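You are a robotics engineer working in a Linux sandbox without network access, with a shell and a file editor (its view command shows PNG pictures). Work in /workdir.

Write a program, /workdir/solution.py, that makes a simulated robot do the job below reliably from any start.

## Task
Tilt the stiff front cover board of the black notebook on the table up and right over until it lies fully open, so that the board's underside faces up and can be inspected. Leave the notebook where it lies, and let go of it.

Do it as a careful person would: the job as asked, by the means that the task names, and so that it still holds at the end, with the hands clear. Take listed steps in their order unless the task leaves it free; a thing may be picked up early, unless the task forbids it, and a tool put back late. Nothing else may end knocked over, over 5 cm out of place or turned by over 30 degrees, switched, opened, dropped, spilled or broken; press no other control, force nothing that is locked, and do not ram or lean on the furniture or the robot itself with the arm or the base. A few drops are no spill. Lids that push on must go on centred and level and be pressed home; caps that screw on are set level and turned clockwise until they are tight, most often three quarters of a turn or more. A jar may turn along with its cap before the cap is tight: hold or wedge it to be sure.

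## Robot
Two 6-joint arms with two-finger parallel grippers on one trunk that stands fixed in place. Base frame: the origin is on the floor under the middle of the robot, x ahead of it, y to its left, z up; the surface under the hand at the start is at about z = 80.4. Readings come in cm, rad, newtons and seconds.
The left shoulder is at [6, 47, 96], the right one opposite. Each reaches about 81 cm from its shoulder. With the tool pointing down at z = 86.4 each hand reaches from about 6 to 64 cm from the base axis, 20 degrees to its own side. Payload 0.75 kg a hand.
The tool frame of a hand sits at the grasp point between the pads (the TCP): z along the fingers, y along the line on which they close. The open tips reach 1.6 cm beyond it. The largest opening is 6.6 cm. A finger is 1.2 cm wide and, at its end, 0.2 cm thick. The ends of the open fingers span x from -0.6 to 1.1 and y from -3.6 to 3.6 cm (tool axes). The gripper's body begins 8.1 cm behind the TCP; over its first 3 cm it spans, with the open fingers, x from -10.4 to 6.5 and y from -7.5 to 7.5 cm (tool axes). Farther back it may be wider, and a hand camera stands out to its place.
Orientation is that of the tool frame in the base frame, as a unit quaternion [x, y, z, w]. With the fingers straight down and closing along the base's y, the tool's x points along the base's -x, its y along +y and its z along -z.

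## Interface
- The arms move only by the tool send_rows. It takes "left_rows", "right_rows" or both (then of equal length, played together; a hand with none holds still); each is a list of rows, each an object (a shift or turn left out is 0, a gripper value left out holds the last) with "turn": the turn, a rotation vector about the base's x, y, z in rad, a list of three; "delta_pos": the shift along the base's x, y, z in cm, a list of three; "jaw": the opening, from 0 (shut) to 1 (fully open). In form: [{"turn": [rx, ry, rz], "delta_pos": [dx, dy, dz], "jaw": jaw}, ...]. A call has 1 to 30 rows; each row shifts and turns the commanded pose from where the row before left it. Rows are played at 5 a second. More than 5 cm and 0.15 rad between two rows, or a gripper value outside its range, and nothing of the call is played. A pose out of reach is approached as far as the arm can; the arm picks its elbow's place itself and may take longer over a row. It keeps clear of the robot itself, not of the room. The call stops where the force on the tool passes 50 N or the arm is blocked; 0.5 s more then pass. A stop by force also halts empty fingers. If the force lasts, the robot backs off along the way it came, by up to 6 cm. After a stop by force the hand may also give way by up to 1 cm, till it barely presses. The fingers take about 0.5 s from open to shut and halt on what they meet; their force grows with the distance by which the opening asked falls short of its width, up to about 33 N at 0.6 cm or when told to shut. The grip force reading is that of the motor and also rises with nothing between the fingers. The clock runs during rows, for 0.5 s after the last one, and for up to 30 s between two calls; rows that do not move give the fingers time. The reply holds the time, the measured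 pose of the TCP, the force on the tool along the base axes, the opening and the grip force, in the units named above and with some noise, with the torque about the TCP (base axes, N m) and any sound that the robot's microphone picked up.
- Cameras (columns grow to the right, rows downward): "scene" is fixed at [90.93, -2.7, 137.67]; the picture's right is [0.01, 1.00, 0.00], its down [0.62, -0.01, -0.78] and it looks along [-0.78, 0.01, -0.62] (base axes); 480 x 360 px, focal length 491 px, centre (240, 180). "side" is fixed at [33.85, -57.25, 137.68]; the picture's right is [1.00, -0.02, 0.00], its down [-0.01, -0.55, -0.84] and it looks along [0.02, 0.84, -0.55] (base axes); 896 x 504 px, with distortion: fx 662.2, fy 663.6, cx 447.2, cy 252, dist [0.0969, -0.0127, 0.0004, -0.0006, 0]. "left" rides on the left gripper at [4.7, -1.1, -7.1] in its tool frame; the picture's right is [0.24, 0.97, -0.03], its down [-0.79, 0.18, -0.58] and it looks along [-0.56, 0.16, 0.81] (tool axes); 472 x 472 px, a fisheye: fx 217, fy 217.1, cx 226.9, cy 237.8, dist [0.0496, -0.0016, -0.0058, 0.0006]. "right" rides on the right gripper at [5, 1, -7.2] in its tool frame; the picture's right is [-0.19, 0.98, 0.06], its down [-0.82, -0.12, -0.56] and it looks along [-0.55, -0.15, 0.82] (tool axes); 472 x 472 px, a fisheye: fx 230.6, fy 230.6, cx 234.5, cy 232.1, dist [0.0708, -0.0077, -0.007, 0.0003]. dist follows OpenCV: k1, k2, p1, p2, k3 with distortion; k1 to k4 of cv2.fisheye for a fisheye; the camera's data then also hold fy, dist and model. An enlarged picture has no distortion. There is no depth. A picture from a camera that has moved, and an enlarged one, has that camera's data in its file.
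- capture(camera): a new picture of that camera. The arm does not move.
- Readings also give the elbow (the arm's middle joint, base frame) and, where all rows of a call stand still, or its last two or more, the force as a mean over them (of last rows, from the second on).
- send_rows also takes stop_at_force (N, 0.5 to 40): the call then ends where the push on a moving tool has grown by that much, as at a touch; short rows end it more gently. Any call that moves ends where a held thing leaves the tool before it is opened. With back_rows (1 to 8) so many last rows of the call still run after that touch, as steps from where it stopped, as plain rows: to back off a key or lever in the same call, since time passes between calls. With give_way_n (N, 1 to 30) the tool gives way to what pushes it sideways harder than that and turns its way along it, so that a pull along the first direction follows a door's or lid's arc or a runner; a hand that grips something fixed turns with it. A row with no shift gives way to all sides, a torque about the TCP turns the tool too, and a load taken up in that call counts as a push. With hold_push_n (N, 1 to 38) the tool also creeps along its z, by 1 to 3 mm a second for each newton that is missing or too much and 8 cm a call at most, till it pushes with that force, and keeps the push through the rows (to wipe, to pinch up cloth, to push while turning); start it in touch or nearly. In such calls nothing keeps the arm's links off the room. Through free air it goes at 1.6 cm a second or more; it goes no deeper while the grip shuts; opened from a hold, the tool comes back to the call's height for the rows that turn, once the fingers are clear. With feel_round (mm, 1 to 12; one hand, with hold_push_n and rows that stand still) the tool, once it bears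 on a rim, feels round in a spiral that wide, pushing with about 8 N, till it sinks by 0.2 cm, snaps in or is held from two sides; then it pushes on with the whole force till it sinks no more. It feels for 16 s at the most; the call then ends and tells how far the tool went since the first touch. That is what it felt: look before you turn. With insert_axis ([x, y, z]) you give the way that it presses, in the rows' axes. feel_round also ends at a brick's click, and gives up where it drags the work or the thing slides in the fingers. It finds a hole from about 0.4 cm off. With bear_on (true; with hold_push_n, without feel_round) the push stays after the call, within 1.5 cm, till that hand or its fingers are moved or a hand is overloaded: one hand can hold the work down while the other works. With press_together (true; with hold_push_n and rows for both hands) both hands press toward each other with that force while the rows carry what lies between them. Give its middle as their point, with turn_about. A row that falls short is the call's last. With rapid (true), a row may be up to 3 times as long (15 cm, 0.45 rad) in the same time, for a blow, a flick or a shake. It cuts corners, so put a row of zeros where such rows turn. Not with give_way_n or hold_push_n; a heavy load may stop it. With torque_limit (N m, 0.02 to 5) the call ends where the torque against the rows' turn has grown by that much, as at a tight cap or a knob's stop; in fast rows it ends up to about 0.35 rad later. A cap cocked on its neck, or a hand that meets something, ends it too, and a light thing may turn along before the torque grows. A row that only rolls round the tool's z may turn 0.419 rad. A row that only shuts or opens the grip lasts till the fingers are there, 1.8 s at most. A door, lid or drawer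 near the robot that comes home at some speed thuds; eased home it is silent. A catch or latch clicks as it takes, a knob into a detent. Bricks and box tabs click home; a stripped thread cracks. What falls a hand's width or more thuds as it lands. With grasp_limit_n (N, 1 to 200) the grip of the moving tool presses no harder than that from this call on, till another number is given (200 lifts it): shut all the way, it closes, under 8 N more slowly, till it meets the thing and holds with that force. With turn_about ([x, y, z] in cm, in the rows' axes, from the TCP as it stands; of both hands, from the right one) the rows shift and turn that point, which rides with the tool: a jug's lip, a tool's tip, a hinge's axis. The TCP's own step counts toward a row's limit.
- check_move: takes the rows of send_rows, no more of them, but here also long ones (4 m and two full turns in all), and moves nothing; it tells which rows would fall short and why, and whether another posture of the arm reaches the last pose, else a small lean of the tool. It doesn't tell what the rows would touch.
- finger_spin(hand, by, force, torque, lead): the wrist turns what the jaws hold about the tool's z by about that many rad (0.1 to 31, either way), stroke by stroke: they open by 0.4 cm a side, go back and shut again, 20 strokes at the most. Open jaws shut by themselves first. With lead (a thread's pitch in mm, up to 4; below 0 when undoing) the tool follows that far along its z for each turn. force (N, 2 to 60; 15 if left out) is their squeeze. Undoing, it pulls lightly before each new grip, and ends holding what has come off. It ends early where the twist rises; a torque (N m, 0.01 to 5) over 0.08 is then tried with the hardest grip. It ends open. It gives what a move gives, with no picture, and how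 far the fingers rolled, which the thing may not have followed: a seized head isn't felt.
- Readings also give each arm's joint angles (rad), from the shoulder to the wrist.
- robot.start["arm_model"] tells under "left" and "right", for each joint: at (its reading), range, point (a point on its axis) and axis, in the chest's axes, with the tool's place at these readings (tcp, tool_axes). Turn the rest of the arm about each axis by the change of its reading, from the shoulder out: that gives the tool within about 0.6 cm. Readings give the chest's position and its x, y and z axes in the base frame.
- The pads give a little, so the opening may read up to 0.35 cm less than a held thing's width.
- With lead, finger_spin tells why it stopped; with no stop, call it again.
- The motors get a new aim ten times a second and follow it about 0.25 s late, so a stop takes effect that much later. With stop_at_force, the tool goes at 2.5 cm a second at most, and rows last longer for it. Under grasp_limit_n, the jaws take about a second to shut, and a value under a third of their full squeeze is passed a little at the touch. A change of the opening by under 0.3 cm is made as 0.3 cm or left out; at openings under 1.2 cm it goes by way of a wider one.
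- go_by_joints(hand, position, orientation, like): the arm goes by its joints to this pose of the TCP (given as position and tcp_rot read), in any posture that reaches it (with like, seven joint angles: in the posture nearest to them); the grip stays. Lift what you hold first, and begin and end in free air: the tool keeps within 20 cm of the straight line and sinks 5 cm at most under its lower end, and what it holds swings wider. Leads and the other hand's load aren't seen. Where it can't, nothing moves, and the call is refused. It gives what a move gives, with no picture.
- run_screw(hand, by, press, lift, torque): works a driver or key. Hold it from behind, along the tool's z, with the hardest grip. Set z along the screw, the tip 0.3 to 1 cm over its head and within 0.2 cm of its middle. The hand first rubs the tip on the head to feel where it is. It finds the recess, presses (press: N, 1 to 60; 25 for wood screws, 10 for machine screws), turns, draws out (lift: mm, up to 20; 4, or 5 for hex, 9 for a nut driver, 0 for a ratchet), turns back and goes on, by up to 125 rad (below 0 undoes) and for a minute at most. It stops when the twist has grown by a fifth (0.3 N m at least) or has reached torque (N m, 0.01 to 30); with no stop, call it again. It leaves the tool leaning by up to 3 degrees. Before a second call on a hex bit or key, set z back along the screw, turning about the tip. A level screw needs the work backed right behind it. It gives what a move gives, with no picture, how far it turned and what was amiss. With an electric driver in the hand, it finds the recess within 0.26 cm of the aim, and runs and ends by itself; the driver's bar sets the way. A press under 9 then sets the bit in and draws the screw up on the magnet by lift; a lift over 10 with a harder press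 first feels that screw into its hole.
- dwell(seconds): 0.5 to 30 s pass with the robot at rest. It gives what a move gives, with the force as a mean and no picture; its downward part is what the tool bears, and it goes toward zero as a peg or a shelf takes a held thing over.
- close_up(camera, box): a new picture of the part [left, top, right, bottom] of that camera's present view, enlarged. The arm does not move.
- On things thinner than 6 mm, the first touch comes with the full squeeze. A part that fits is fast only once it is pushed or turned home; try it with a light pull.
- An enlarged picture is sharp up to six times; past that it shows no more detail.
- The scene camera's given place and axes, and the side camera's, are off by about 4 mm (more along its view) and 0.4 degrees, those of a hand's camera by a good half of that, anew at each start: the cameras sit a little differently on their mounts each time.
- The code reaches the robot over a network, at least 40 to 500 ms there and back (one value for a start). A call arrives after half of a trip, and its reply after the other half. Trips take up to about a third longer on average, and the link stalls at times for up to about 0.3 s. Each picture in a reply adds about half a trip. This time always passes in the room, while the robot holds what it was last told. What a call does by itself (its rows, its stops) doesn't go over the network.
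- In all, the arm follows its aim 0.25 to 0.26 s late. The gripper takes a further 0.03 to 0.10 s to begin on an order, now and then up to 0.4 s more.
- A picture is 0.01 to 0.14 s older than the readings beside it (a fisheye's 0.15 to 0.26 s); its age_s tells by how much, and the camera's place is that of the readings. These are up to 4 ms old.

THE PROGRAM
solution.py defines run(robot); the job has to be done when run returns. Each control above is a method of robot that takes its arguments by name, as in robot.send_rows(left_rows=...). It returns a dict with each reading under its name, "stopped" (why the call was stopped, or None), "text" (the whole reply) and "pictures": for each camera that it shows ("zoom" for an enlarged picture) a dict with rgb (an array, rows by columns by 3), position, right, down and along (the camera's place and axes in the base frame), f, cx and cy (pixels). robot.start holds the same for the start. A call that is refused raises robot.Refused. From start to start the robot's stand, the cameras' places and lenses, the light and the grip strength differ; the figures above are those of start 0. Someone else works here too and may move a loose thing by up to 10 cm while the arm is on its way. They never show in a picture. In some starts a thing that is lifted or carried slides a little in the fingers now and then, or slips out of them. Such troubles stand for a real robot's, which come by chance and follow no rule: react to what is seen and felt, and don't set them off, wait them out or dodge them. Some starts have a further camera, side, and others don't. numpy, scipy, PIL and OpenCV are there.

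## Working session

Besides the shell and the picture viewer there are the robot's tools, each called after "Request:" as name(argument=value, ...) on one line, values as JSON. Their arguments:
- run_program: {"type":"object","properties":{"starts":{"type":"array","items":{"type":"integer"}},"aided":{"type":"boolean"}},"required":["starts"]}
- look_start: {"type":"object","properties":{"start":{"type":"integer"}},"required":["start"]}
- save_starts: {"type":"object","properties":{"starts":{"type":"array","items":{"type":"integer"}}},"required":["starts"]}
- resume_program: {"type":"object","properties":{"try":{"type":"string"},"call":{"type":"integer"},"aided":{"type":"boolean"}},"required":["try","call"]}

Start 0 reads:
time_s: 0.0
left_position: [26.9, 10.9, 106.32]
left_tcp_rot: [0.0, 1.0, 0.007, -0.004]
left_wrist_force: [-0.2, 0.0, 0.0]
left_moment: [0.09, -0.01, 0.01]
left_grip_width: 6.61
left_grasp_force: 0.0
left_joint angles: [1.045, 0.211, 0.0, 1.286, 0.0, 1.66, 1.045]
left_elbow: [12.11, 36.51, 124.1]
right_position: [32.39, -14.46, 105.44]
right_tcp_rot: [0.0, 1.0, -0.004, -0.004]
right_wrist_force: [0.6, 0.6, -0.2]
right_moment: [-0.04, 0.02, -0.04]
right_grip_width: 6.61
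right_grasp_force: 0.0
right_joint angles: [0.89, 0.213, 0.0, 1.312, 0.002, 1.628, 0.888]
right_elbow: [13.7, -37.5, 124.1]
chest position: [0.01, -0.02, 96.0]
chest axes: [[1.0, 0.0, 0.0], [0.0, 1.0, 0.0], [0.0, 0.0, 1.0]]
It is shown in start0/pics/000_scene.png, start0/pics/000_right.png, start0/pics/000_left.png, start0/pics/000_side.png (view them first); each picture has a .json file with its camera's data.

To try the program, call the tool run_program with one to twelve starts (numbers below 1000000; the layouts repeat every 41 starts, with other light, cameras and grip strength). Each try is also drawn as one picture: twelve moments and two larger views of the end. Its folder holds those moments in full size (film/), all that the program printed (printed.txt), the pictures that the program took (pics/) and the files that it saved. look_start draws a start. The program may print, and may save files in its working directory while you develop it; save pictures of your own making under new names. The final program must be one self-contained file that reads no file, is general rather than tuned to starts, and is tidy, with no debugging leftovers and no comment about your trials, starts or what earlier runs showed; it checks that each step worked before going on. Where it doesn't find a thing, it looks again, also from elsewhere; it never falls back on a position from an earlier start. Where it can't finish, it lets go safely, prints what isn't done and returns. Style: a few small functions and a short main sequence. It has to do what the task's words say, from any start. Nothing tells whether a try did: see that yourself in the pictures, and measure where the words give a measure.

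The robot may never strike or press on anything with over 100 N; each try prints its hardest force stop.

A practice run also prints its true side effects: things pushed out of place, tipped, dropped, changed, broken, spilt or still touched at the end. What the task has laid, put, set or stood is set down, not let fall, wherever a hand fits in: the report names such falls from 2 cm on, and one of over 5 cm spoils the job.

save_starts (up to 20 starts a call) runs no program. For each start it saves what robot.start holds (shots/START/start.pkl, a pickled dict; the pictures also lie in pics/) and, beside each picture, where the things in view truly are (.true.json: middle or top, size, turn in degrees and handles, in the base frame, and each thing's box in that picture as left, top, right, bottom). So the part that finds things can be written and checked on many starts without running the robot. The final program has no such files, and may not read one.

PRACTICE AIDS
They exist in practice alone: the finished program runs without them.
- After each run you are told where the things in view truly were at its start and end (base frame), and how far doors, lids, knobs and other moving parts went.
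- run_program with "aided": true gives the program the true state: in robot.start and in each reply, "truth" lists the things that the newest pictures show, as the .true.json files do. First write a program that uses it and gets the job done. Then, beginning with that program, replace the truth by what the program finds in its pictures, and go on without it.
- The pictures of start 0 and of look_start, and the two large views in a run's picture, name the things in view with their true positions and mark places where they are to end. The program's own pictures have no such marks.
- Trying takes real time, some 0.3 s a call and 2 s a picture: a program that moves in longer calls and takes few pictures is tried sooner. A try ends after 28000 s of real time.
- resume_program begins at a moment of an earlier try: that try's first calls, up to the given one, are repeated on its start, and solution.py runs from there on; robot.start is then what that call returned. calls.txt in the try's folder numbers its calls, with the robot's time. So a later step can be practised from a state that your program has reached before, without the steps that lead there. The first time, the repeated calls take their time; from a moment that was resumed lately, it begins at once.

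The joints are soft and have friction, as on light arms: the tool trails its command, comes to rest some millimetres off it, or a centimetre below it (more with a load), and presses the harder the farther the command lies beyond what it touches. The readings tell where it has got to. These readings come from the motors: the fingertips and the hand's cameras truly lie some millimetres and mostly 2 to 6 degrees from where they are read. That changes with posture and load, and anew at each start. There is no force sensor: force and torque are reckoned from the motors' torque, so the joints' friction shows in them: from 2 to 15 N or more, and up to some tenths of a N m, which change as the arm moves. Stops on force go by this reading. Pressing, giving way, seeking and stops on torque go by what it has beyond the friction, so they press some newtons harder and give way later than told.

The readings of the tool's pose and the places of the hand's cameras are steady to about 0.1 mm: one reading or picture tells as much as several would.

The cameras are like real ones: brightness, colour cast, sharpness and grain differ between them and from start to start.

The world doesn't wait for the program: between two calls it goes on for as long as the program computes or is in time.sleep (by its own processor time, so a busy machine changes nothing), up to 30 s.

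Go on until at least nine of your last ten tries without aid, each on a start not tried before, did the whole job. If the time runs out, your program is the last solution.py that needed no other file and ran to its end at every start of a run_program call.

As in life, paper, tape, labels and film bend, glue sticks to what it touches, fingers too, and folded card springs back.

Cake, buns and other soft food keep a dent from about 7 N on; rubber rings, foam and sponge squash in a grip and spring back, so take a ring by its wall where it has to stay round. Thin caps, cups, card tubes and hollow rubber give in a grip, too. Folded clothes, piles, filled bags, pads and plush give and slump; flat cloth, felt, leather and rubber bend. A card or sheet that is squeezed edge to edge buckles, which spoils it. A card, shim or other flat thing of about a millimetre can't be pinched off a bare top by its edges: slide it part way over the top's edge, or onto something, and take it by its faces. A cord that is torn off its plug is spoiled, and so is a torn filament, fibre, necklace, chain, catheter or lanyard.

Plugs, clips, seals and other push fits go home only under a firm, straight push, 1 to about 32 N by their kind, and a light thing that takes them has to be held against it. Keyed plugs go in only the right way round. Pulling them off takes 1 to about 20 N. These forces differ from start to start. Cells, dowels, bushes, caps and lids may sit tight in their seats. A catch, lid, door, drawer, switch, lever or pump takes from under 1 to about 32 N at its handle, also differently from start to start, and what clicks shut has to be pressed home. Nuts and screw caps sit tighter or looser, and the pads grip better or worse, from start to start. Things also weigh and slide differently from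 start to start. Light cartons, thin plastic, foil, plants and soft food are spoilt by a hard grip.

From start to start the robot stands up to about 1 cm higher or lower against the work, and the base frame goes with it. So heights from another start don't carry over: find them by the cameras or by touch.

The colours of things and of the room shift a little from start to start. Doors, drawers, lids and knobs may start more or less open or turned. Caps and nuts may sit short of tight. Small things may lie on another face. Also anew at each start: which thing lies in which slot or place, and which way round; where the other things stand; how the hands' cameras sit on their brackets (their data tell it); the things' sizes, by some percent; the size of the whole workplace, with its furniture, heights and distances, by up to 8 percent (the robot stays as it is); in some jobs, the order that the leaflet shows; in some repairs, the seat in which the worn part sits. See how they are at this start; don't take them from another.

```bash
cd /workdir; ls -laR . | head -50; cat start0/pics/*.json
```

```text
.:
total 16
drwxr-xr-x  4 agent agent 4096 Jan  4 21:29 .
drwxr-xr-x 22 root  root  4096 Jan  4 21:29 ..
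drwxr-xr-x  2 agent agent 4096 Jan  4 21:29 pics
drwxr-xr-x  3 agent agent 4096 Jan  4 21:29 start0

./pics:
total 8
drwxr-xr-x 2 agent agent 4096 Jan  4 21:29 .
drwxr-xr-x 4 agent agent 4096 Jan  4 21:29 ..

./start0:
total 12
drwxr-xr-x 3 agent agent 4096 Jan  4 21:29 .
drwxr-xr-x 4 agent agent 4096 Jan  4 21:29 ..
drwxr-xr-x 2 agent agent 4096 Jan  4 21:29 pics

./start0/pics:
total 1356
drwxr-xr-x 2 agent agent   4096 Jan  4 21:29 .
drwxr-xr-x 3 agent agent   4096 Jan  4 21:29 ..
-rw-r--r-- 1 agent agent    272 Jan  1  1970 000_left.json
-rw-r--r-- 1 agent agent 300169 Jan  1  1970 000_left.png
-rw-r--r-- 1 agent agent    275 Jan  1  1970 000_right.json
-rw-r--r-- 1 agent agent 284202 Jan  1  1970 000_right.png
-rw-r--r-- 1 agent agent    194 Jan  1  1970 000_scene.json
-rw-r--r-- 1 agent agent 195697 Jan  1  1970 000_scene.png
-rw-r--r-- 1 agent agent    275 Jan  1  1970 000_side.json
-rw-r--r-- 1 agent agent 576378 Jan  1  1970 000_side.png
{"position": [22.19, 9.63, 113.49], "right": [-0.2404, 0.9698, 0.0415], "down": [0.7987, 0.1732, 0.5762], "along": [0.5516, 0.1717, -0.8162], "f": 217.0, "cx": 226.9, "cy": 237.8, "fy": 217.1, "dist": [0.0496, -0.0016, -0.0058, 0.0006], "model": "fisheye", "age_s": 0.206}{"position": [27.42, -13.49, 112.74], "right": [0.1851, 0.9804, -0.0685], "down": [0.8227, -0.1163, 0.5565], "along": [0.5376, -0.1593, -0.8281], "f": 230.6, "cx": 234.5, "cy": 232.1, "fy": 230.6, "dist": [0.0708, -0.0077, -0.007, 0.0003], "model": "fisheye", "age_s": 0.221}{"position": [90.93, -2.7, 137.67], "right": [0.0106, 0.9999, 0.0], "down": [0.6242, -0.0066, -0.7812], "along": [-0.7812, 0.0083, -0.6243], "f": 490.9, "cx": 240.0, "cy": 180.0, "age_s": 0.043}{"position": [33.85, -57.25, 137.68], "right": [0.9997, -0.0234, 0.0], "down": [-0.0128, -0.548, -0.8364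], "along": [0.0196, 0.8362, -0.5481], "f": 662.2, "cx": 447.2, "cy": 252.0, "fy": 663.6, "dist": [0.0969, -0.0127, 0.0004, -0.0006, 0], "model": "radial", "age_s": 0.041}
```

View /workdir/start0/pics/000_scene.png

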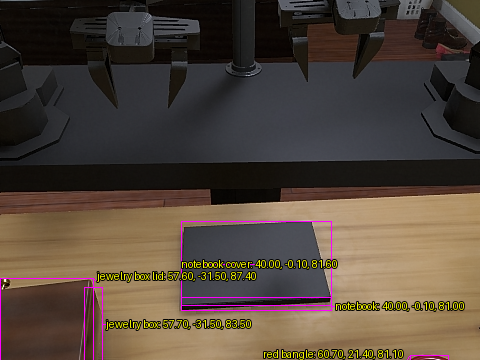

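View /workdir/start0/pics/000_side.png

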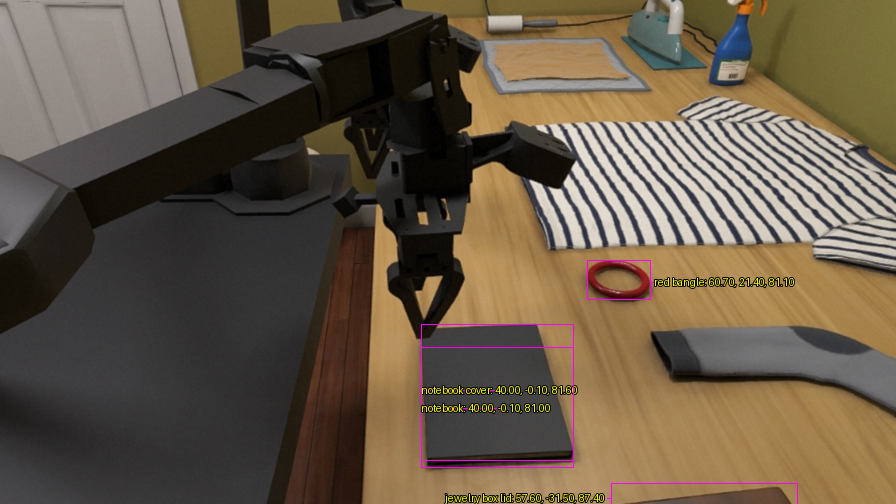

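View /workdir/start0/pics/000_left.png

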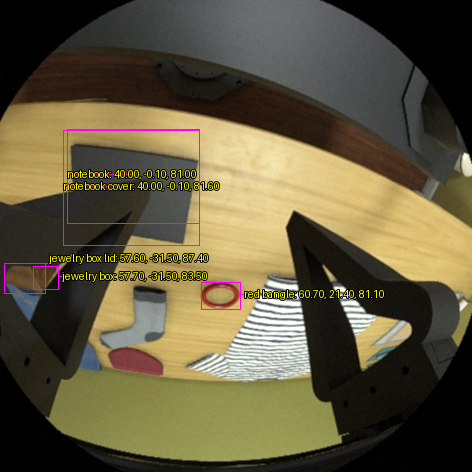

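View /workdir/start0/pics/000_right.png

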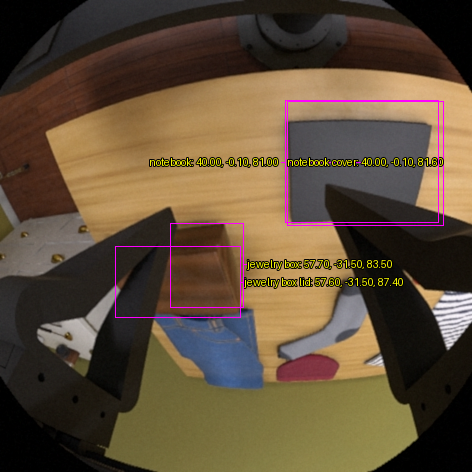

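Request:
save_starts(starts=[0,1,2,3,4,5,6,7,8,9,10,11,12,13,14,15,16,17,18,19])

```text
shots/0: start.pkl, pics/000_scene.true.json, pics/000_right.true.json, pics/000_left.true.json, pics/000_side.true.json
shots/1: start.pkl, pics/000_scene.true.json, pics/000_right.true.json, pics/000_left.true.json, pics/000_side.true.json
shots/2: start.pkl, pics/000_scene.true.json, pics/000_right.true.json, pics/000_left.true.json, pics/000_side.true.json
shots/3: start.pkl, pics/000_scene.true.json, pics/000_right.true.json, pics/000_left.true.json, pics/000_side.true.json
shots/4: start.pkl, pics/000_scene.true.json, pics/000_right.true.json, pics/000_left.true.json, pics/000_side.true.json
shots/5: start.pkl, pics/000_scene.true.json, pics/000_right.true.json, pics/000_left.true.json, pics/000_side.true.json
shots/6: start.pkl, pics/000_scene.true.json, pics/000_right.true.json, pics/000_left.true.json, pics/000_side.true.json
shots/7: start.pkl, pics/000_scene.true.json, pics/000_right.true.json, pics/000_left.true.json, pics/000_side.true.json
shots/8: start.pkl, pics/000_scene.true.json, pics/000_right.true.json, pics/000_left.true.json, pics/000_side.true.json
shots/9: start.pkl, pics/000_scene.true.json, pics/000_right.true.json, pics/000_left.true.json, pics/000_side.true.json
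shots/10: start.pkl, pics/000_scene.true.json, pics/000_right.true.json, pics/000_left.true.json, pics/000_side.true.json
shots/11: start.pkl, pics/000_scene.true.json, pics/000_right.true.json, pics/000_left.true.json, pics/000_side.true.json
shots/12: start.pkl, pics/000_scene.true.json, pics/000_right.true.json, pics/000_left.true.json, pics/000_side.true.json
shots/13: start.pkl, pics/000_scene.true.json, pics/000_right.true.json, pics/000_left.true.json, pics/000_side.true.json
shots/14: start.pkl, pics/000_scene.true.json, pics/000_right.true.json, pics/000_left.true.json, pics/000_side.true.json
shots/15: start.pkl, pics/000_scene.true.json, pics/000_right.true.json, pics/000_left.true.json, pics/000_side.true.json
shots/16: start.pkl, pics/000_scene.true.json, pics/000_right.true.json, pics/000_left.true.json, pics/000_side.true.json
shots/17: start.pkl, pics/000_scene.true.json, pics/000_right.true.json, pics/000_left.true.json, pics/000_side.true.json
shots/18: start.pkl, pics/000_scene.true.json, pics/000_right.true.json, pics/000_left.true.json, pics/000_side.true.json
shots/19: start.pkl, pics/000_scene.true.json, pics/000_right.true.json, pics/000_left.true.json, pics/000_side.true.json
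```

```bash
cd /workdir; ls -R shots | head -40; cat shots/0/pics/*scene*.true.json; nproc; python3 -c "import cv2, scipy, numpy; print(cv2.__version__, scipy.__version__, numpy.__version__)"; pip list 2>/dev/null
```

```text
shots:
0
1
10
11
12
13
14
15
16
17
18
19
2
3
4
5
6
7
8
9

shots/0:
pics
start.pkl

shots/0/pics:
000_left.json
000_left.png
000_left.true.json
000_right.json
000_right.png
000_right.true.json
000_scene.json
000_scene.png
000_scene.true.json
000_side.json
000_side.png
000_side.true.json

{"time_s": 0.0, "things": [{"name": "notebook cover", "centre": [40.0, -0.1, 81.6], "moves": "turns", "axis": [-0.04, 1.0, 0.0], "pivot": [47.7, 0.2, 81.5], "now": -0.0, "shut_open": [0.0, 180.0], "box": [181, 221, 331, 305]}, {"name": "notebook", "centre": [40.0, -0.1, 81.0], "size": [15.5, 21.0, 1.1], "yaw": -177.0, "tilt": 0, "foot_top_z": [80.4, 81.5], "box": [181, 297, 331, 310]}, {"name": "jewelry box lid", "centre": [57.6, -31.5, 87.4], "handles": [[48.5, -32.7, 87.4]], "moves": "turns", "axis": [-0.13, 0.99, 0.0], "pivot": [65.4, -30.5, 86.6], "now": -0.0, "shut_open": [0.0, 102.0], "box": [0, 278, 93, 360]}, {"name": "jewelry box", "centre": [57.7, -31.5, 83.5], "size": [22.7, 15.4, 6.2], "yaw": 97.0, "tilt": 0, "foot_top_z": [80.4, 86.6], "box": [84, 287, 102, 360]}, {"name": "red bangle", "centre": [60.7, 21.4, 81.1], "size": [9.6, 9.6, 1.7], "yaw": 93.0, "tilt": 0, "foot_top_z": [80.2, 81.9], "box": [410, 355, 448, 360]}]}2
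4.12.0 1.16.1 2.3.5
```

Request:
save_starts(starts=[20,21,22,23,24,25,26,27,28,29,30,31,32,33,34,35,36,37,38,39])

```text
shots/20: start.pkl, pics/000_scene.true.json, pics/000_right.true.json, pics/000_left.true.json, pics/000_side.true.json
shots/21: start.pkl, pics/000_scene.true.json, pics/000_right.true.json, pics/000_left.true.json, pics/000_side.true.json
shots/22: start.pkl, pics/000_scene.true.json, pics/000_right.true.json, pics/000_left.true.json, pics/000_side.true.json
shots/23: start.pkl, pics/000_scene.true.json, pics/000_right.true.json, pics/000_left.true.json, pics/000_side.true.json
shots/24: start.pkl, pics/000_scene.true.json, pics/000_right.true.json, pics/000_left.true.json, pics/000_side.true.json
shots/25: start.pkl, pics/000_scene.true.json, pics/000_right.true.json, pics/000_left.true.json, pics/000_side.true.json
shots/26: start.pkl, pics/000_scene.true.json, pics/000_right.true.json, pics/000_left.true.json, pics/000_side.true.json
shots/27: start.pkl, pics/000_scene.true.json, pics/000_right.true.json, pics/000_left.true.json, pics/000_side.true.json
shots/28: start.pkl, pics/000_scene.true.json, pics/000_right.true.json, pics/000_left.true.json, pics/000_side.true.json
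shots/29: start.pkl, pics/000_scene.true.json, pics/000_right.true.json, pics/000_left.true.json, pics/000_side.true.json
shots/30: start.pkl, pics/000_scene.true.json, pics/000_right.true.json, pics/000_left.true.json, pics/000_side.true.json
shots/31: start.pkl, pics/000_scene.true.json, pics/000_right.true.json, pics/000_left.true.json, pics/000_side.true.json
shots/32: start.pkl, pics/000_scene.true.json, pics/000_right.true.json, pics/000_left.true.json, pics/000_side.true.json
shots/33: start.pkl, pics/000_scene.true.json, pics/000_right.true.json, pics/000_left.true.json, pics/000_side.true.json
shots/34: start.pkl, pics/000_scene.true.json, pics/000_right.true.json, pics/000_left.true.json, pics/000_side.true.json
shots/35: start.pkl, pics/000_scene.true.json, pics/000_right.true.json, pics/000_left.true.json, pics/000_side.true.json
shots/36: start.pkl, pics/000_scene.true.json, pics/000_right.true.json, pics/000_left.true.json, pics/000_side.true.json
shots/37: start.pkl, pics/000_scene.true.json, pics/000_right.true.json, pics/000_left.true.json, pics/000_side.true.json
shots/38: start.pkl, pics/000_scene.true.json, pics/000_right.true.json, pics/000_left.true.json, pics/000_side.true.json
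shots/39: start.pkl, pics/000_scene.true.json, pics/000_right.true.json, pics/000_left.true.json, pics/000_side.true.json
```

```bash
cd /workdir; cat > tr.py <<'E'
import json,glob,pickle,os
def truth(s):
    T={}
    for f in sorted(glob.glob(f'shots/{s}/pics/*.true.json')):
        for t in json.load(open(f))['things']:
            T[t['name']]=t
    return T
if __name__=='__main__':
  for s in sorted(map(int,os.listdir('shots'))):
    T=truth(s)
    c=T['notebook cover'];n=T['notebook']
    st=pickle.load(open(f'shots/{s}/start.pkl','rb'))
    print(s,n['centre'],n['size'],n['yaw'],n['foot_top_z'],'cov',c['centre'][2],'piv',c['pivot'],c['axis'],c['now'],c['shut_open'],list(st['pictures']), [(k,v['centre'][:2]) for k,v in T.items() if 'note' not in k and 'lid' not in k])
E
python3 tr.py; python3 -c "
import pickle
s=pickle.load(open('shots/0/start.pkl','rb'))
for k,v in s.items():
    if k!='pictures': print(k,v)
print({k:v for k,v in s['pictures']['left'].items() if k!='rgb'})
"
```

```text
0 [40.0, -0.1, 81.0] [15.5, 21.0, 1.1] -177.0 [80.4, 81.5] cov 81.6 piv [47.7, 0.2, 81.5] [-0.04, 1.0, 0.0] -0.0 [0.0, 180.0] ['scene', 'right', 'left', 'side'] [('jewelry box', [57.7, -31.5]), ('red bangle', [60.7, 21.4])]
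1 [31.5, -0.1, 72.5] [14.3, 19.4, 1.0] -173.0 [72.0, 73.0] cov 73.1 piv [38.6, 0.7, 73.1] [-0.12, 0.99, 0.0] -0.0 [0.0, 180.0] ['scene', 'right', 'left', 'side'] [('red bangle', [48.8, 20.6]), ('jewelry box', [52.6, -30.9]), ('gray sock', [67.8, 3.8])]
2 [40.4, 67.4, 77.0] [15.9, 21.6, 1.1] -179.0 [76.4, 77.5] cov 77.7 piv [48.3, 67.5, 77.6] [-0.01, 1.0, 0.0] -0.0 [0.0, 180.0] ['scene', 'right', 'left', 'side'] [('jewelry box', [56.4, 37.2])]
3 [35.5, -5.0, 76.5] [15.3, 20.7, 1.1] -178.0 [75.9, 77.0] cov 77.1 piv [43.1, -4.7, 77.0] [-0.04, 1.0, 0.0] -0.0 [0.0, 180.0] ['scene', 'right', 'left', 'side'] [('jewelry box', [56.3, -38.7]), ('red bangle', [55.0, 15.2]), ('gray sock', [73.5, -3.7])]
4 [38.8, 3.9, 82.5] [16.2, 22.0, 1.1] 178.0 [82.0, 83.1] cov 83.2 piv [46.9, 3.7, 83.1] [0.03, 1.0, 0.0] -0.0 [0.0, 180.0] ['scene', 'right', 'left', 'side'] [('jewelry box', [53.7, -29.6]), ('right table drawer', [40.2, 1.8]), ('red bangle', [61.2, 24.0])]
5 [42.6, 5.7, 82.4] [15.1, 20.5, 1.1] -175.0 [81.9, 83.0] cov 83.1 piv [50.2, 6.4, 83.0] [-0.09, 1.0, 0.0] -0.0 [0.0, 180.0] ['scene', 'right', 'left', 'side'] [('right table drawer', [49.4, 4.2]), ('jewelry box', [61.8, -26.3])]
6 [40.1, -0.4, 80.3] [15.1, 20.5, 1.1] 179.0 [79.8, 80.8] cov 80.9 piv [47.7, -0.6, 80.8] [0.02, 1.0, 0.0] -0.0 [0.0, 180.0] ['scene', 'right', 'left', 'side'] [('red bangle', [62.2, 19.6]), ('jewelry box', [55.6, -38.1])]
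7 [30.8, 2.2, 74.8] [15.6, 21.1, 1.1] -174.0 [74.3, 75.4] cov 75.5 piv [38.6, 3.1, 75.4] [-0.11, 0.99, 0.0] -0.0 [0.0, 180.0] ['scene', 'right', 'left', 'side'] [('jewelry box', [46.5, -29.1]), ('red bangle', [48.8, 23.5])]
8 [43.0, 5.7, 80.8] [17.1, 23.1, 1.2] 173.0 [80.2, 81.4] cov 81.5 piv [51.5, 4.7, 81.4] [0.12, 0.99, 0.0] -0.0 [0.0, 180.0] ['scene', 'right', 'left', 'side'] [('jewelry box', [54.4, -31.9]), ('right table drawer', [45.5, 3.3]), ('red bangle', [67.2, 23.7])]
9 [41.8, -8.3, 82.4] [15.7, 21.3, 1.1] 174.0 [81.8, 82.9] cov 83.1 piv [49.6, -9.2, 83.0] [0.11, 0.99, 0.0] -0.0 [0.0, 180.0] ['scene', 'right', 'left', 'side'] [('red bangle', [66.1, 10.2]), ('jewelry box', [54.9, -40.0])]
10 [37.3, 3.5, 84.7] [16.0, 21.6, 1.1] 179.0 [84.2, 85.3] cov 85.4 piv [45.3, 3.4, 85.3] [0.01, 1.0, 0.0] -0.0 [0.0, 180.0] ['scene', 'right', 'left', 'side'] [('red bangle', [60.3, 24.8]), ('jewelry box', [58.7, -28.9])]
11 [42.9, -7.2, 81.3] [17.2, 23.3, 1.2] 173.0 [80.7, 81.9] cov 82.0 piv [51.4, -8.2, 81.9] [0.12, 0.99, 0.0] -0.0 [0.0, 180.0] ['scene', 'right', 'left', 'side'] [('red bangle', [67.0, 10.8]), ('right table drawer', [46.0, -9.7]), ('jewelry box', [55.7, -40.4])]
12 [35.1, 2.0, 73.4] [14.5, 19.6, 1.0] -179.0 [72.9, 73.9] cov 74.0 piv [42.3, 2.1, 73.9] [-0.02, 1.0, 0.0] -0.0 [0.0, 180.0] ['scene', 'right', 'left', 'side'] [('jewelry box', [51.3, -25.1]), ('red bangle', [54.1, 20.7]), ('right table drawer', [40.9, 0.2])]
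13 [31.7, -4.0, 73.3] [13.7, 18.5, 1.0] 175.0 [72.9, 73.8] cov 73.9 piv [38.5, -4.5, 73.8] [0.08, 1.0, 0.0] -0.0 [0.0, 180.0] ['scene', 'right', 'left', 'side'] [('jewelry box', [46.4, -31.7]), ('red bangle', [52.7, 13.0]), ('gray sock', [68.0, -7.2]), ('jeans', [80.7, -35.9])]
14 [35.0, 7.3, 76.0] [15.0, 20.3, 1.0] -175.0 [75.5, 76.5] cov 76.6 piv [42.5, 8.0, 76.5] [-0.09, 1.0, 0.0] -0.0 [0.0, 180.0] ['scene', 'right', 'left', 'side'] [('jewelry box', [54.9, -24.9]), ('right table drawer', [37.2, 5.6]), ('red bangle', [53.6, 28.5])]
15 [30.9, 4.9, 75.2] [15.2, 20.5, 1.1] -175.0 [74.7, 75.7] cov 75.9 piv [38.4, 5.6, 75.8] [-0.09, 1.0, 0.0] -0.0 [0.0, 180.0] ['scene', 'right', 'left', 'side'] [('jewelry box', [47.5, -24.8]), ('red bangle', [49.4, 25.9]), ('gray sock', [68.5, 7.9])]
16 [39.7, 6.7, 75.6] [16.1, 21.8, 1.1] -176.0 [75.1, 76.2] cov 76.3 piv [47.7, 7.3, 76.2] [-0.08, 1.0, 0.0] -0.0 [0.0, 180.0] ['scene', 'right', 'left', 'side'] [('red bangle', [58.4, 27.4]), ('jewelry box', [56.4, -21.4])]
17 [33.9, 10.8, 76.9] [15.0, 20.4, 1.0] -180.0 [76.4, 77.4] cov 77.5 piv [41.4, 10.8, 77.5] [0.0, 1.0, 0.0] -0.0 [0.0, 180.0] ['scene', 'right', 'left', 'side'] [('jewelry box', [48.1, -19.0]), ('red bangle', [54.2, 30.2]), ('gray sock', [71.9, 10.5])]
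18 [37.3, 4.6, 74.6] [15.5, 21.0, 1.1] -177.0 [74.1, 75.2] cov 75.3 piv [45.1, 5.1, 75.2] [-0.06, 1.0, 0.0] -0.0 [0.0, 180.0] ['scene', 'right', 'left', 'side'] [('jewelry box', [53.6, -21.0]), ('red bangle', [56.2, 24.9]), ('right table drawer', [43.5, 3.1]), ('gray sock', [74.7, 6.5])]
19 [33.2, 5.3, 75.7] [15.4, 20.8, 1.1] -174.0 [75.1, 76.2] cov 76.3 piv [40.9, 6.1, 76.2] [-0.11, 0.99, 0.0] -0.0 [0.0, 180.0] ['scene', 'right', 'left', 'side'] [('red bangle', [51.3, 26.6]), ('jewelry box', [54.9, -27.7]), ('gray sock', [70.7, 9.0])]
20 [41.8, -2.6, 82.1] [16.7, 22.7, 1.2] 174.0 [81.5, 82.7] cov 82.8 piv [50.2, -3.5, 82.7] [0.1, 0.99, 0.0] -0.0 [0.0, 180.0] ['scene', 'right', 'left', 'side'] [('red bangle', [66.0, 16.1]), ('jewelry box', [55.9, -41.9])]
21 [33.5, -0.7, 73.2] [14.3, 19.3, 1.0] 179.0 [72.7, 73.7] cov 73.8 piv [40.7, -0.8, 73.7] [0.01, 1.0, 0.0] -0.0 [0.0, 180.0] ['scene', 'right', 'left', 'side'] [('jewelry box', [49.5, -29.4]), ('red bangle', [53.4, 17.8]), ('gray sock', [70.2, -1.4])]
22 [43.4, -1.3, 85.0] [17.3, 23.5, 1.2] 174.0 [84.4, 85.6] cov 85.7 piv [52.0, -2.3, 85.6] [0.1, 0.99, 0.0] -0.0 [0.0, 180.0] ['scene', 'right', 'left', 'side'] [('jewelry box', [57.2, -35.1]), ('red bangle', [68.0, 17.6])]
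23 [40.0, 0.0, 82.7] [16.8, 22.7, 1.2] 178.0 [82.1, 83.2] cov 83.4 piv [48.4, -0.2, 83.3] [0.03, 1.0, 0.0] -0.0 [0.0, 180.0] ['scene', 'right', 'left', 'side'] [('jewelry box', [55.6, -32.8]), ('right table drawer', [40.7, -2.1]), ('red bangle', [62.5, 20.2])]
24 [37.1, 1.0, 73.6] [13.9, 18.8, 1.0] 175.0 [73.1, 74.1] cov 74.2 piv [44.0, 0.4, 74.1] [0.09, 1.0, 0.0] -0.0 [0.0, 180.0] ['scene', 'right', 'left', 'side'] [('red bangle', [58.4, 17.9]), ('jewelry box', [49.8, -32.5])]
25 [43.9, 4.2, 83.2] [16.5, 22.4, 1.2] -177.0 [82.6, 83.7] cov 83.9 piv [52.1, 4.6, 83.8] [-0.05, 1.0, 0.0] -0.0 [0.0, 180.0] ['scene', 'right', 'left', 'side'] [('red bangle', [65.2, 26.6]), ('right table drawer', [50.7, 2.4])]
26 [42.1, 4.8, 82.0] [17.4, 23.6, 1.2] -178.0 [81.4, 82.7] cov 82.8 piv [50.8, 5.1, 82.7] [-0.03, 1.0, 0.0] -0.0 [0.0, 180.0] ['scene', 'right', 'left', 'side'] [('jewelry box', [61.5, -24.8]), ('red bangle', [63.4, 26.5])]
27 [38.8, -1.0, 75.2] [14.5, 19.7, 1.0] -175.0 [74.7, 75.7] cov 75.8 piv [46.0, -0.4, 75.7] [-0.08, 1.0, 0.0] -0.0 [0.0, 180.0] ['scene', 'right', 'left', 'side'] [('red bangle', [57.4, 19.8]), ('right table drawer', [40.9, -2.8]), ('jewelry box', [58.5, -31.7])]
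28 [38.1, -2.8, 81.4] [15.4, 20.9, 1.1] 179.0 [80.8, 81.9] cov 82.0 piv [45.8, -2.9, 81.9] [0.02, 1.0, 0.0] -0.0 [0.0, 180.0] ['scene', 'right', 'left', 'side'] [('red bangle', [60.0, 17.4])]
29 [40.7, 5.7, 82.8] [15.0, 20.4, 1.0] -177.0 [82.3, 83.3] cov 83.4 piv [48.2, 6.1, 83.3] [-0.06, 1.0, 0.0] -0.0 [0.0, 180.0] ['scene', 'right', 'left', 'side'] [('jewelry box', [61.9, -22.3]), ('red bangle', [61.6, 27.9])]
30 [38.8, 6.4, 83.1] [17.2, 23.3, 1.2] -175.0 [82.5, 83.7] cov 83.9 piv [47.4, 7.2, 83.8] [-0.09, 1.0, 0.0] -0.0 [0.0, 180.0] ['scene', 'right', 'left', 'side'] [('right table drawer', [40.8, 4.5]), ('red bangle', [59.0, 29.4])]
31 [42.9, -0.3, 83.2] [15.8, 21.4, 1.1] 175.0 [82.7, 83.8] cov 83.9 piv [50.7, -1.0, 83.8] [0.08, 1.0, 0.0] -0.0 [0.0, 180.0] ['scene', 'right', 'left', 'side'] [('jewelry box', [57.0, -35.2]), ('right table drawer', [49.4, -3.0])]
32 [33.7, -0.3, 72.4] [13.3, 18.0, 0.9] -179.0 [71.9, 72.8] cov 72.9 piv [40.3, -0.2, 72.8] [-0.02, 1.0, 0.0] -0.0 [0.0, 180.0] ['scene', 'right', 'left', 'side'] [('red bangle', [52.8, 18.5]), ('jewelry box', [50.7, -27.9]), ('right table drawer', [34.8, -2.1]), ('gray sock', [70.0, 0.0])]
33 [40.3, -2.0, 83.8] [17.4, 23.5, 1.2] 174.0 [83.1, 84.4] cov 84.5 piv [48.9, -2.9, 84.4] [0.11, 0.99, 0.0] -0.0 [0.0, 180.0] ['scene', 'right', 'left', 'side'] [('jewelry box', [50.9, -36.6]), ('red bangle', [64.5, 16.6])]
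34 [40.8, -0.1, 83.5] [16.3, 22.0, 1.1] 179.0 [82.9, 84.0] cov 84.2 piv [49.0, -0.3, 84.0] [0.02, 1.0, 0.0] -0.0 [0.0, 180.0] ['scene', 'right', 'left', 'side'] [('red bangle', [63.6, 20.8]), ('jewelry box', [58.0, -31.2])]
35 [42.8, 1.1, 82.6] [15.4, 20.9, 1.1] 174.0 [82.1, 83.1] cov 83.3 piv [50.5, 0.4, 83.2] [0.1, 1.0, 0.0] -0.0 [0.0, 180.0] ['scene', 'right', 'left', 'side'] [('right table drawer', [45.8, -1.3]), ('jewelry box', [58.5, -34.4]), ('red bangle', [67.1, 20.1])]
36 [39.2, 3.5, 77.1] [15.9, 21.6, 1.1] -177.0 [76.6, 77.7] cov 77.8 piv [47.1, 3.9, 77.7] [-0.05, 1.0, 0.0] -0.0 [0.0, 180.0] ['scene', 'right', 'left', 'side'] [('red bangle', [58.5, 24.0])]
37 [36.4, 3.1, 74.5] [13.9, 18.9, 1.0] -178.0 [74.0, 75.0] cov 75.1 piv [43.3, 3.3, 75.0] [-0.03, 1.0, 0.0] -0.0 [0.0, 180.0] ['scene', 'right', 'left', 'side'] [('red bangle', [55.8, 22.6]), ('jewelry box', [53.3, -26.8]), ('right table drawer', [42.4, 1.3]), ('gray sock', [73.7, 3.8])]
38 [40.7, -0.5, 81.7] [16.1, 21.8, 1.1] -174.0 [81.1, 82.2] cov 82.4 piv [48.7, 0.4, 82.3] [-0.1, 0.99, 0.0] -0.0 [0.0, 180.0] ['scene', 'right', 'left', 'side'] [('red bangle', [60.3, 22.5]), ('jewelry box', [61.9, -31.3])]
39 [39.1, -2.2, 83.4] [16.2, 22.0, 1.1] 178.0 [82.8, 83.9] cov 84.0 piv [47.2, -2.4, 83.9] [0.03, 1.0, 0.0] -0.0 [0.0, 180.0] ['scene', 'right', 'left', 'side'] [('red bangle', [62.2, 18.6])]
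stopped None
text time_s: 0.0
left_position: [26.9, 10.9, 106.32]
left_tcp_rot: [0.0, 1.0, 0.007, -0.004]
left_wrist_force: [-0.2, 0.0, 0.0]
left_moment: [0.09, -0.01, 0.01]
left_grip_width: 6.61
left_grasp_force: 0.0
left_joint angles: [1.045, 0.211, 0.0, 1.286, 0.0, 1.66, 1.045]
left_elbow: [12.11, 36.51, 124.1]
right_position: [32.39, -14.46, 105.44]
right_tcp_rot: [0.0, 1.0, -0.004, -0.004]
right_wrist_force: [0.6, 0.6, -0.2]
right_moment: [-0.04, 0.02, -0.04]
right_grip_width: 6.61
right_grasp_force: 0.0
right_joint angles: [0.89, 0.213, 0.0, 1.312, 0.002, 1.628, 0.888]
right_elbow: [13.7, -37.5, 124.1]
chest position: [0.01, -0.02, 96.0]
chest axes: [[1.0, 0.0, 0.0], [0.0, 1.0, 0.0], [0.0, 0.0, 1.0]]
time_s 0.0
left_position [26.9, 10.9, 106.32]
left_tcp_rot [0.0, 1.0, 0.007, -0.004]
left_wrist_force [-0.2, 0.0, 0.0]
left_moment [0.09, -0.01, 0.01]
left_grip_width 6.61
left_grasp_force 0.0
left_joint angles [1.045, 0.211, 0.0, 1.286, 0.0, 1.66, 1.045]
left_elbow [12.11, 36.51, 124.1]
right_position [32.39, -14.46, 105.44]
right_tcp_rot [0.0, 1.0, -0.004, -0.004]
right_wrist_force [0.6, 0.6, -0.2]
right_moment [-0.04, 0.02, -0.04]
right_grip_width 6.61
right_grasp_force 0.0
right_joint angles [0.89, 0.213, 0.0, 1.312, 0.002, 1.628, 0.888]
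right_elbow [13.7, -37.5, 124.1]
chest position [0.01, -0.02, 96.0]
chest axes [[1.0, 0.0, 0.0], [0.0, 1.0, 0.0], [0.0, 0.0, 1.0]]
arm_model {'left': {'at': [1.04632, 0.21066, 0.0, 1.28631, 0.0, 1.66033, 1.0451], 'range': [[-3.05433, 3.05433], [-1.81514, 1.22173], [0.0, 0.0], [0.03491, 3.10669], [-3.05433, 3.05433], [-1.8326, 2.19911], [-3.05433, 3.05433]], 'point': [[6.0, 47.0, -4.81], [6.0, 47.0, 0.0], [6.0, 47.0, 0.0], [12.06, 36.53, 28.09], [22.05, 19.27, 29.57], [27.04, 10.63, 30.31], [26.96, 10.77, 19.83]], 'axis': [[0.0, 0.0, -1.0], [0.8656, 0.5008, 0.0], [0.0, 0.0, 0.0], [0.8656, 0.5008, 0.0], [-0.4994, 0.8632, -0.0738], [0.8656, 0.5008, 0.0001], [0.0078, -0.0135, 0.9999]], 'slides': [False, False, False, False, False, False, False], 'tcp': [26.89, 10.9, 10.33], 'tool_axes': [[-1.0, 0.0004, 0.007], [0.0005, 0.9999, 0.0135], [-0.007, 0.0135, -0.9999]]}, 'right': {'at': [0.88959, 0.21363, 0.0, 1.31196, 0.0014, 1.62892, 0.88907], 'range': [[-3.05433, 3.05433], [-1.81514, 1.22173], [0.0, 0.0], [0.03491, 3.10669], [-3.05433, 3.05433], [-1.8326, 2.19911], [-3.05433, 3.05433]], 'point': [[6.0, -47.0, -4.8], [6.0, -47.0, 0.0], [6.0, -47.0, 0.0], [13.67, -37.54, 28.06], [26.25, -22.02, 28.96], [32.54, -14.26, 29.41], [32.45, -14.35, 18.93]], 'axis': [[0.0, 0.0, 1.0], [-0.7768, 0.6297, 0.0], [0.0, 0.0, 0.0], [-0.7768, 0.6297, 0.0], [0.6291, 0.776, 0.0451], [-0.7769, 0.6297, 0.0014], [-0.0092, -0.0092, -0.9999]], 'slides': [False, False, False, False, False, False, False], 'tcp': [32.37, -14.44, 9.44], 'tool_axes': [[-1.0, 0.0002, 0.0084], [0.0001, 1.0, -0.0092], [-0.0084, -0.0092, -0.9999]]}}
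{'position': array([ 22.19,   9.63, 113.49]), 'right': array([-0.2404,  0.9698,  0.0415]), 'down': array([0.7987, 0.1732, 0.5762]), 'along': array([ 0.5516,  0.1717, -0.8162]), 'f': 217.0, 'cx': 226.9, 'cy': 237.8, 'fy': 217.1, 'dist': array([ 0.0496, -0.0016, -0.0058,  0.0006]), 'model': 'fisheye', 'age_s': 0.206}
```

```bash
cd /workdir; mkdir -p my; cat > mont.py <<'E'
import sys,cv2,numpy as np
def mont(ims,cols,out,labels=None):
    h=max(i.shape[0] for i in ims);w=max(i.shape[1] for i in ims)
    rows=(len(ims)+cols-1)//cols
    M=np.zeros((rows*h,cols*w,3),np.uint8)
    for k,i in enumerate(ims):
        r,c=divmod(k,cols)
        M[r*h:r*h+i.shape[0],c*w:c*w+i.shape[1]]=i
        if labels: cv2.putText(M,str(labels[k]),(c*w+4,r*h+16),0,0.55,(0,255,255),2)
    cv2.imwrite(out,M)
E
python3 -c "
from mont import *
for n,S in enumerate([range(0,20),range(20,40)]):
    mont([cv2.resize(cv2.imread(f'shots/{s}/pics/000_scene.png'),None,fx=.8,fy=.8,interpolation=cv2.INTER_AREA) for s in S],5,f'my/scenes{n}.png',list(S))
S=range(12)
mont([cv2.resize(cv2.imread(f'shots/{s}/pics/000_side.png'),None,fx=.6,fy=.6,interpolation=cv2.INTER_AREA) for s in S],3,f'my/sides.png',list(S))
"
```

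```text
(no output)
```

View /workdir/my/scenes0.png

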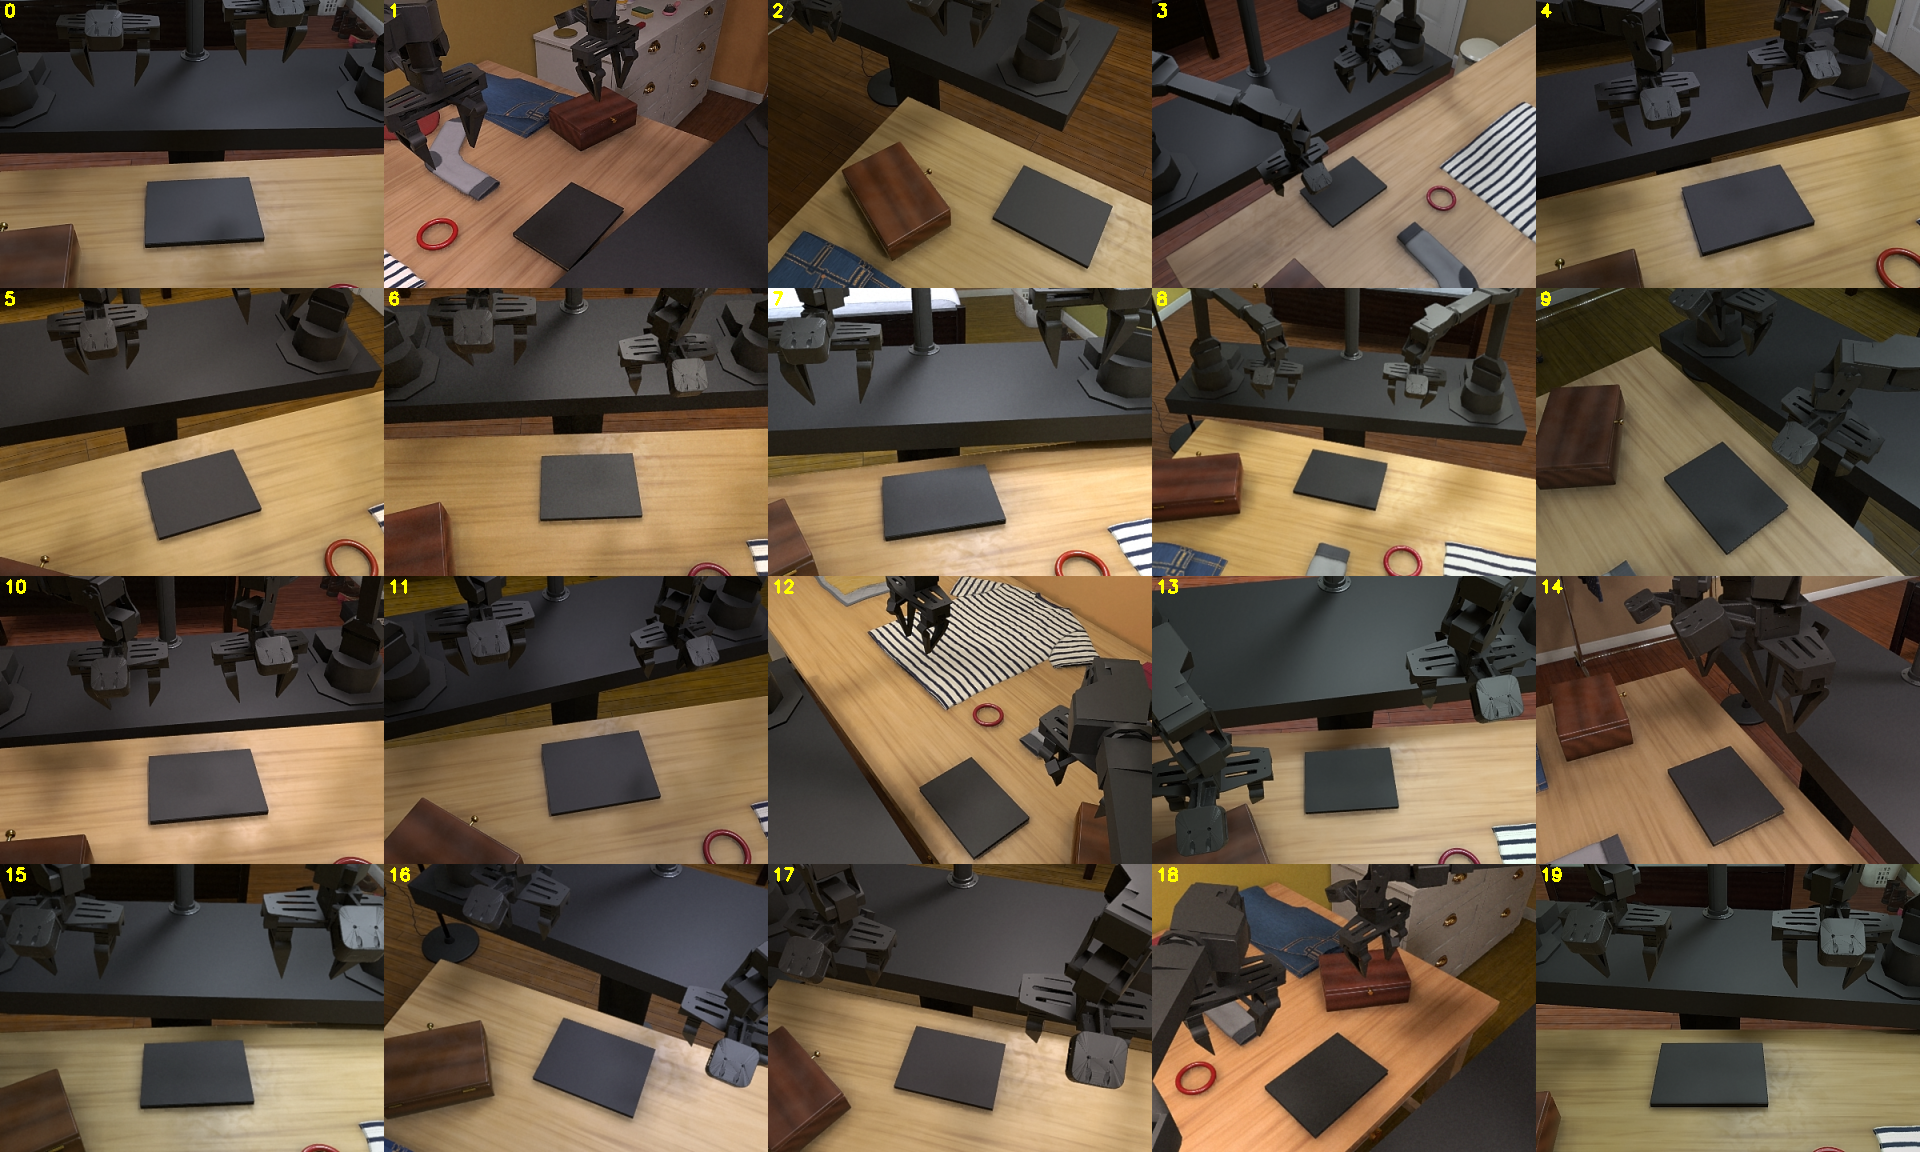

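View /workdir/my/sides.png

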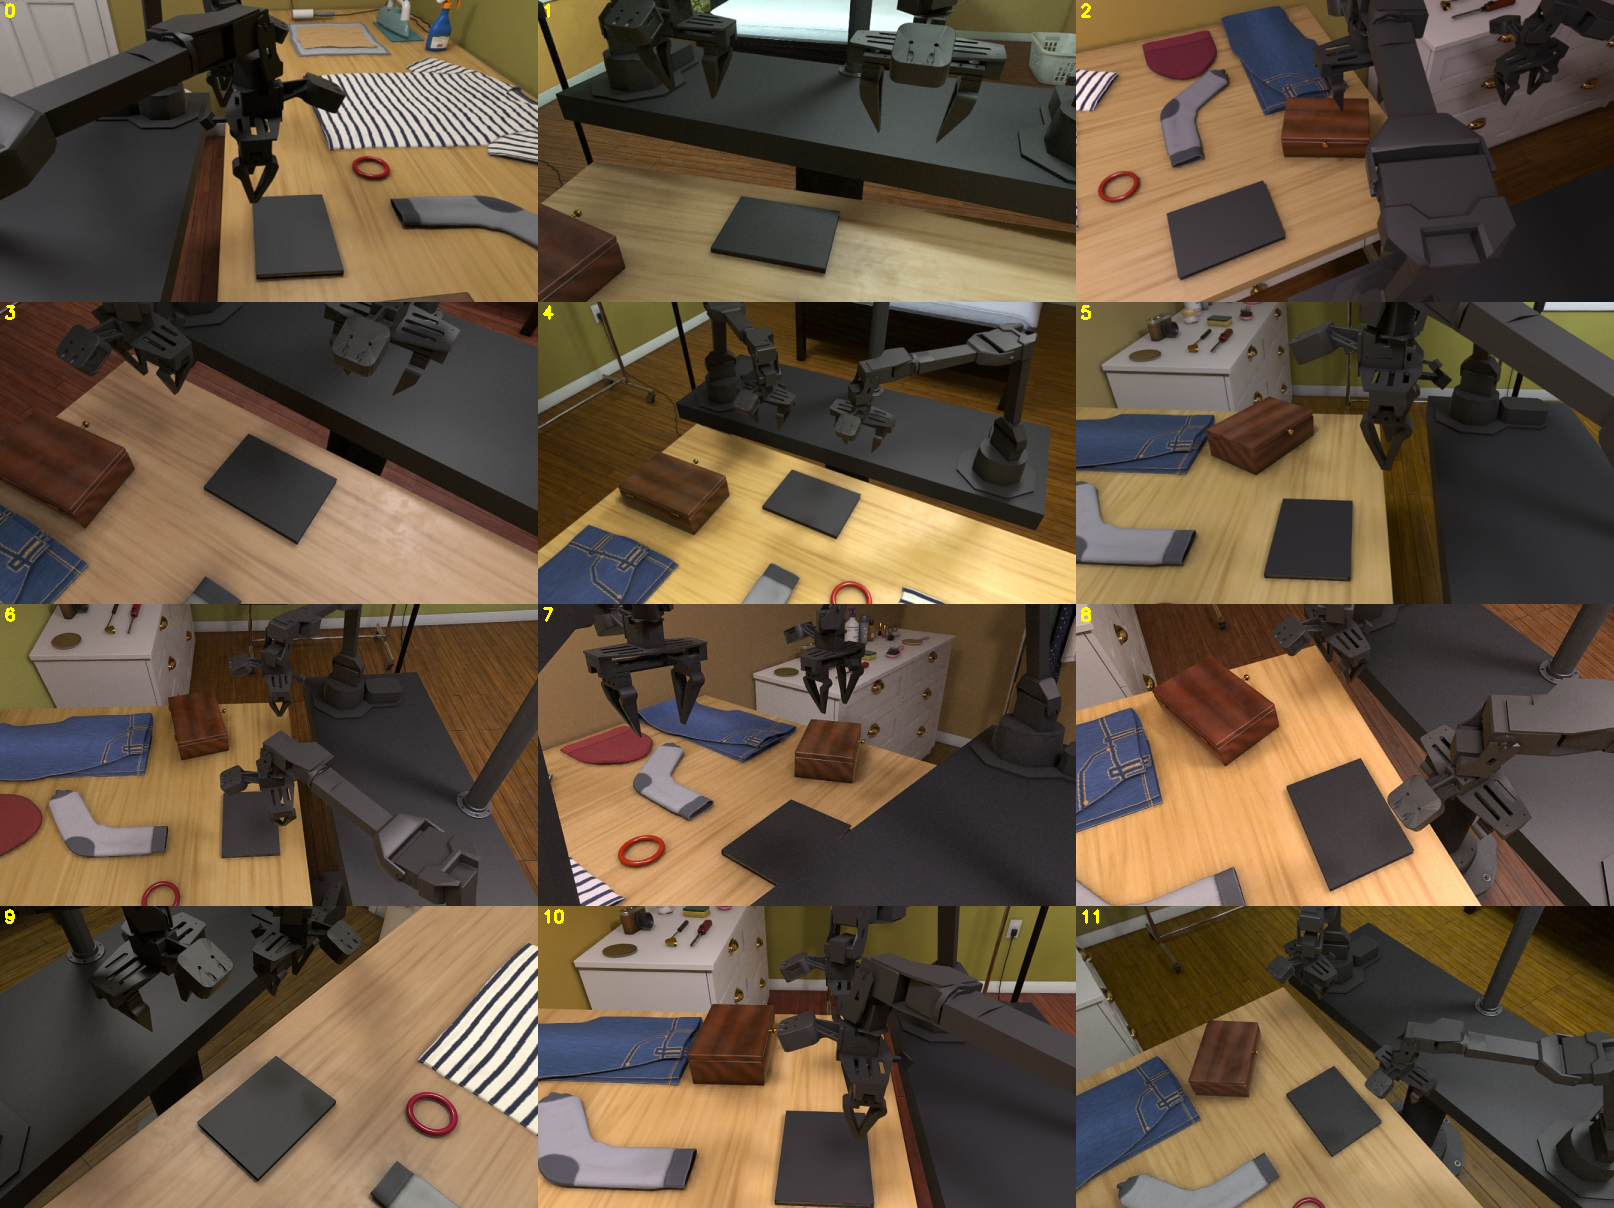

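```bash
cd /workdir; cat > solution.py <<'E'
import numpy as np, cv2
def proj(p,X):
    d=np.asarray(X,float)-p['position']
    x,y,z=d@p['right'],d@p['down'],d@p['along']
    return p['cx']+p['f']*x/z,p['cy']+p['f']*y/z
def run(robot):
    T={t['name']:t for t in robot.start['truth']} if isinstance(robot.start['truth'],list) else robot.start['truth']
    print(robot.start['truth'])
    print([m for m in dir(robot) if not m.startswith('_')])
    n=T['notebook'];c=np.array(n['centre']);w,l,h=n['size'];a=np.radians(n['yaw']+180)
    u=np.array([np.cos(a),np.sin(a),0]);v=np.array([-u[1],u[0],0])
    for cam in ('side','scene'):
        p=robot.start['pictures'][cam]
        sv=np.sign((p['position']-c)@v)
        for su in (-1,1):
            x,y=proj(p,c+su*u*w/2+sv*v*l/2)
            r=robot.close_up(camera=cam,box=[int(x-50),int(y-35),int(x+50),int(y+35)])
            print(r['text'])
            print({k:(v if k!='rgb' else v.shape) for k,v in r['pictures']['zoom'].items()})
E
```

```text
(no output)
```

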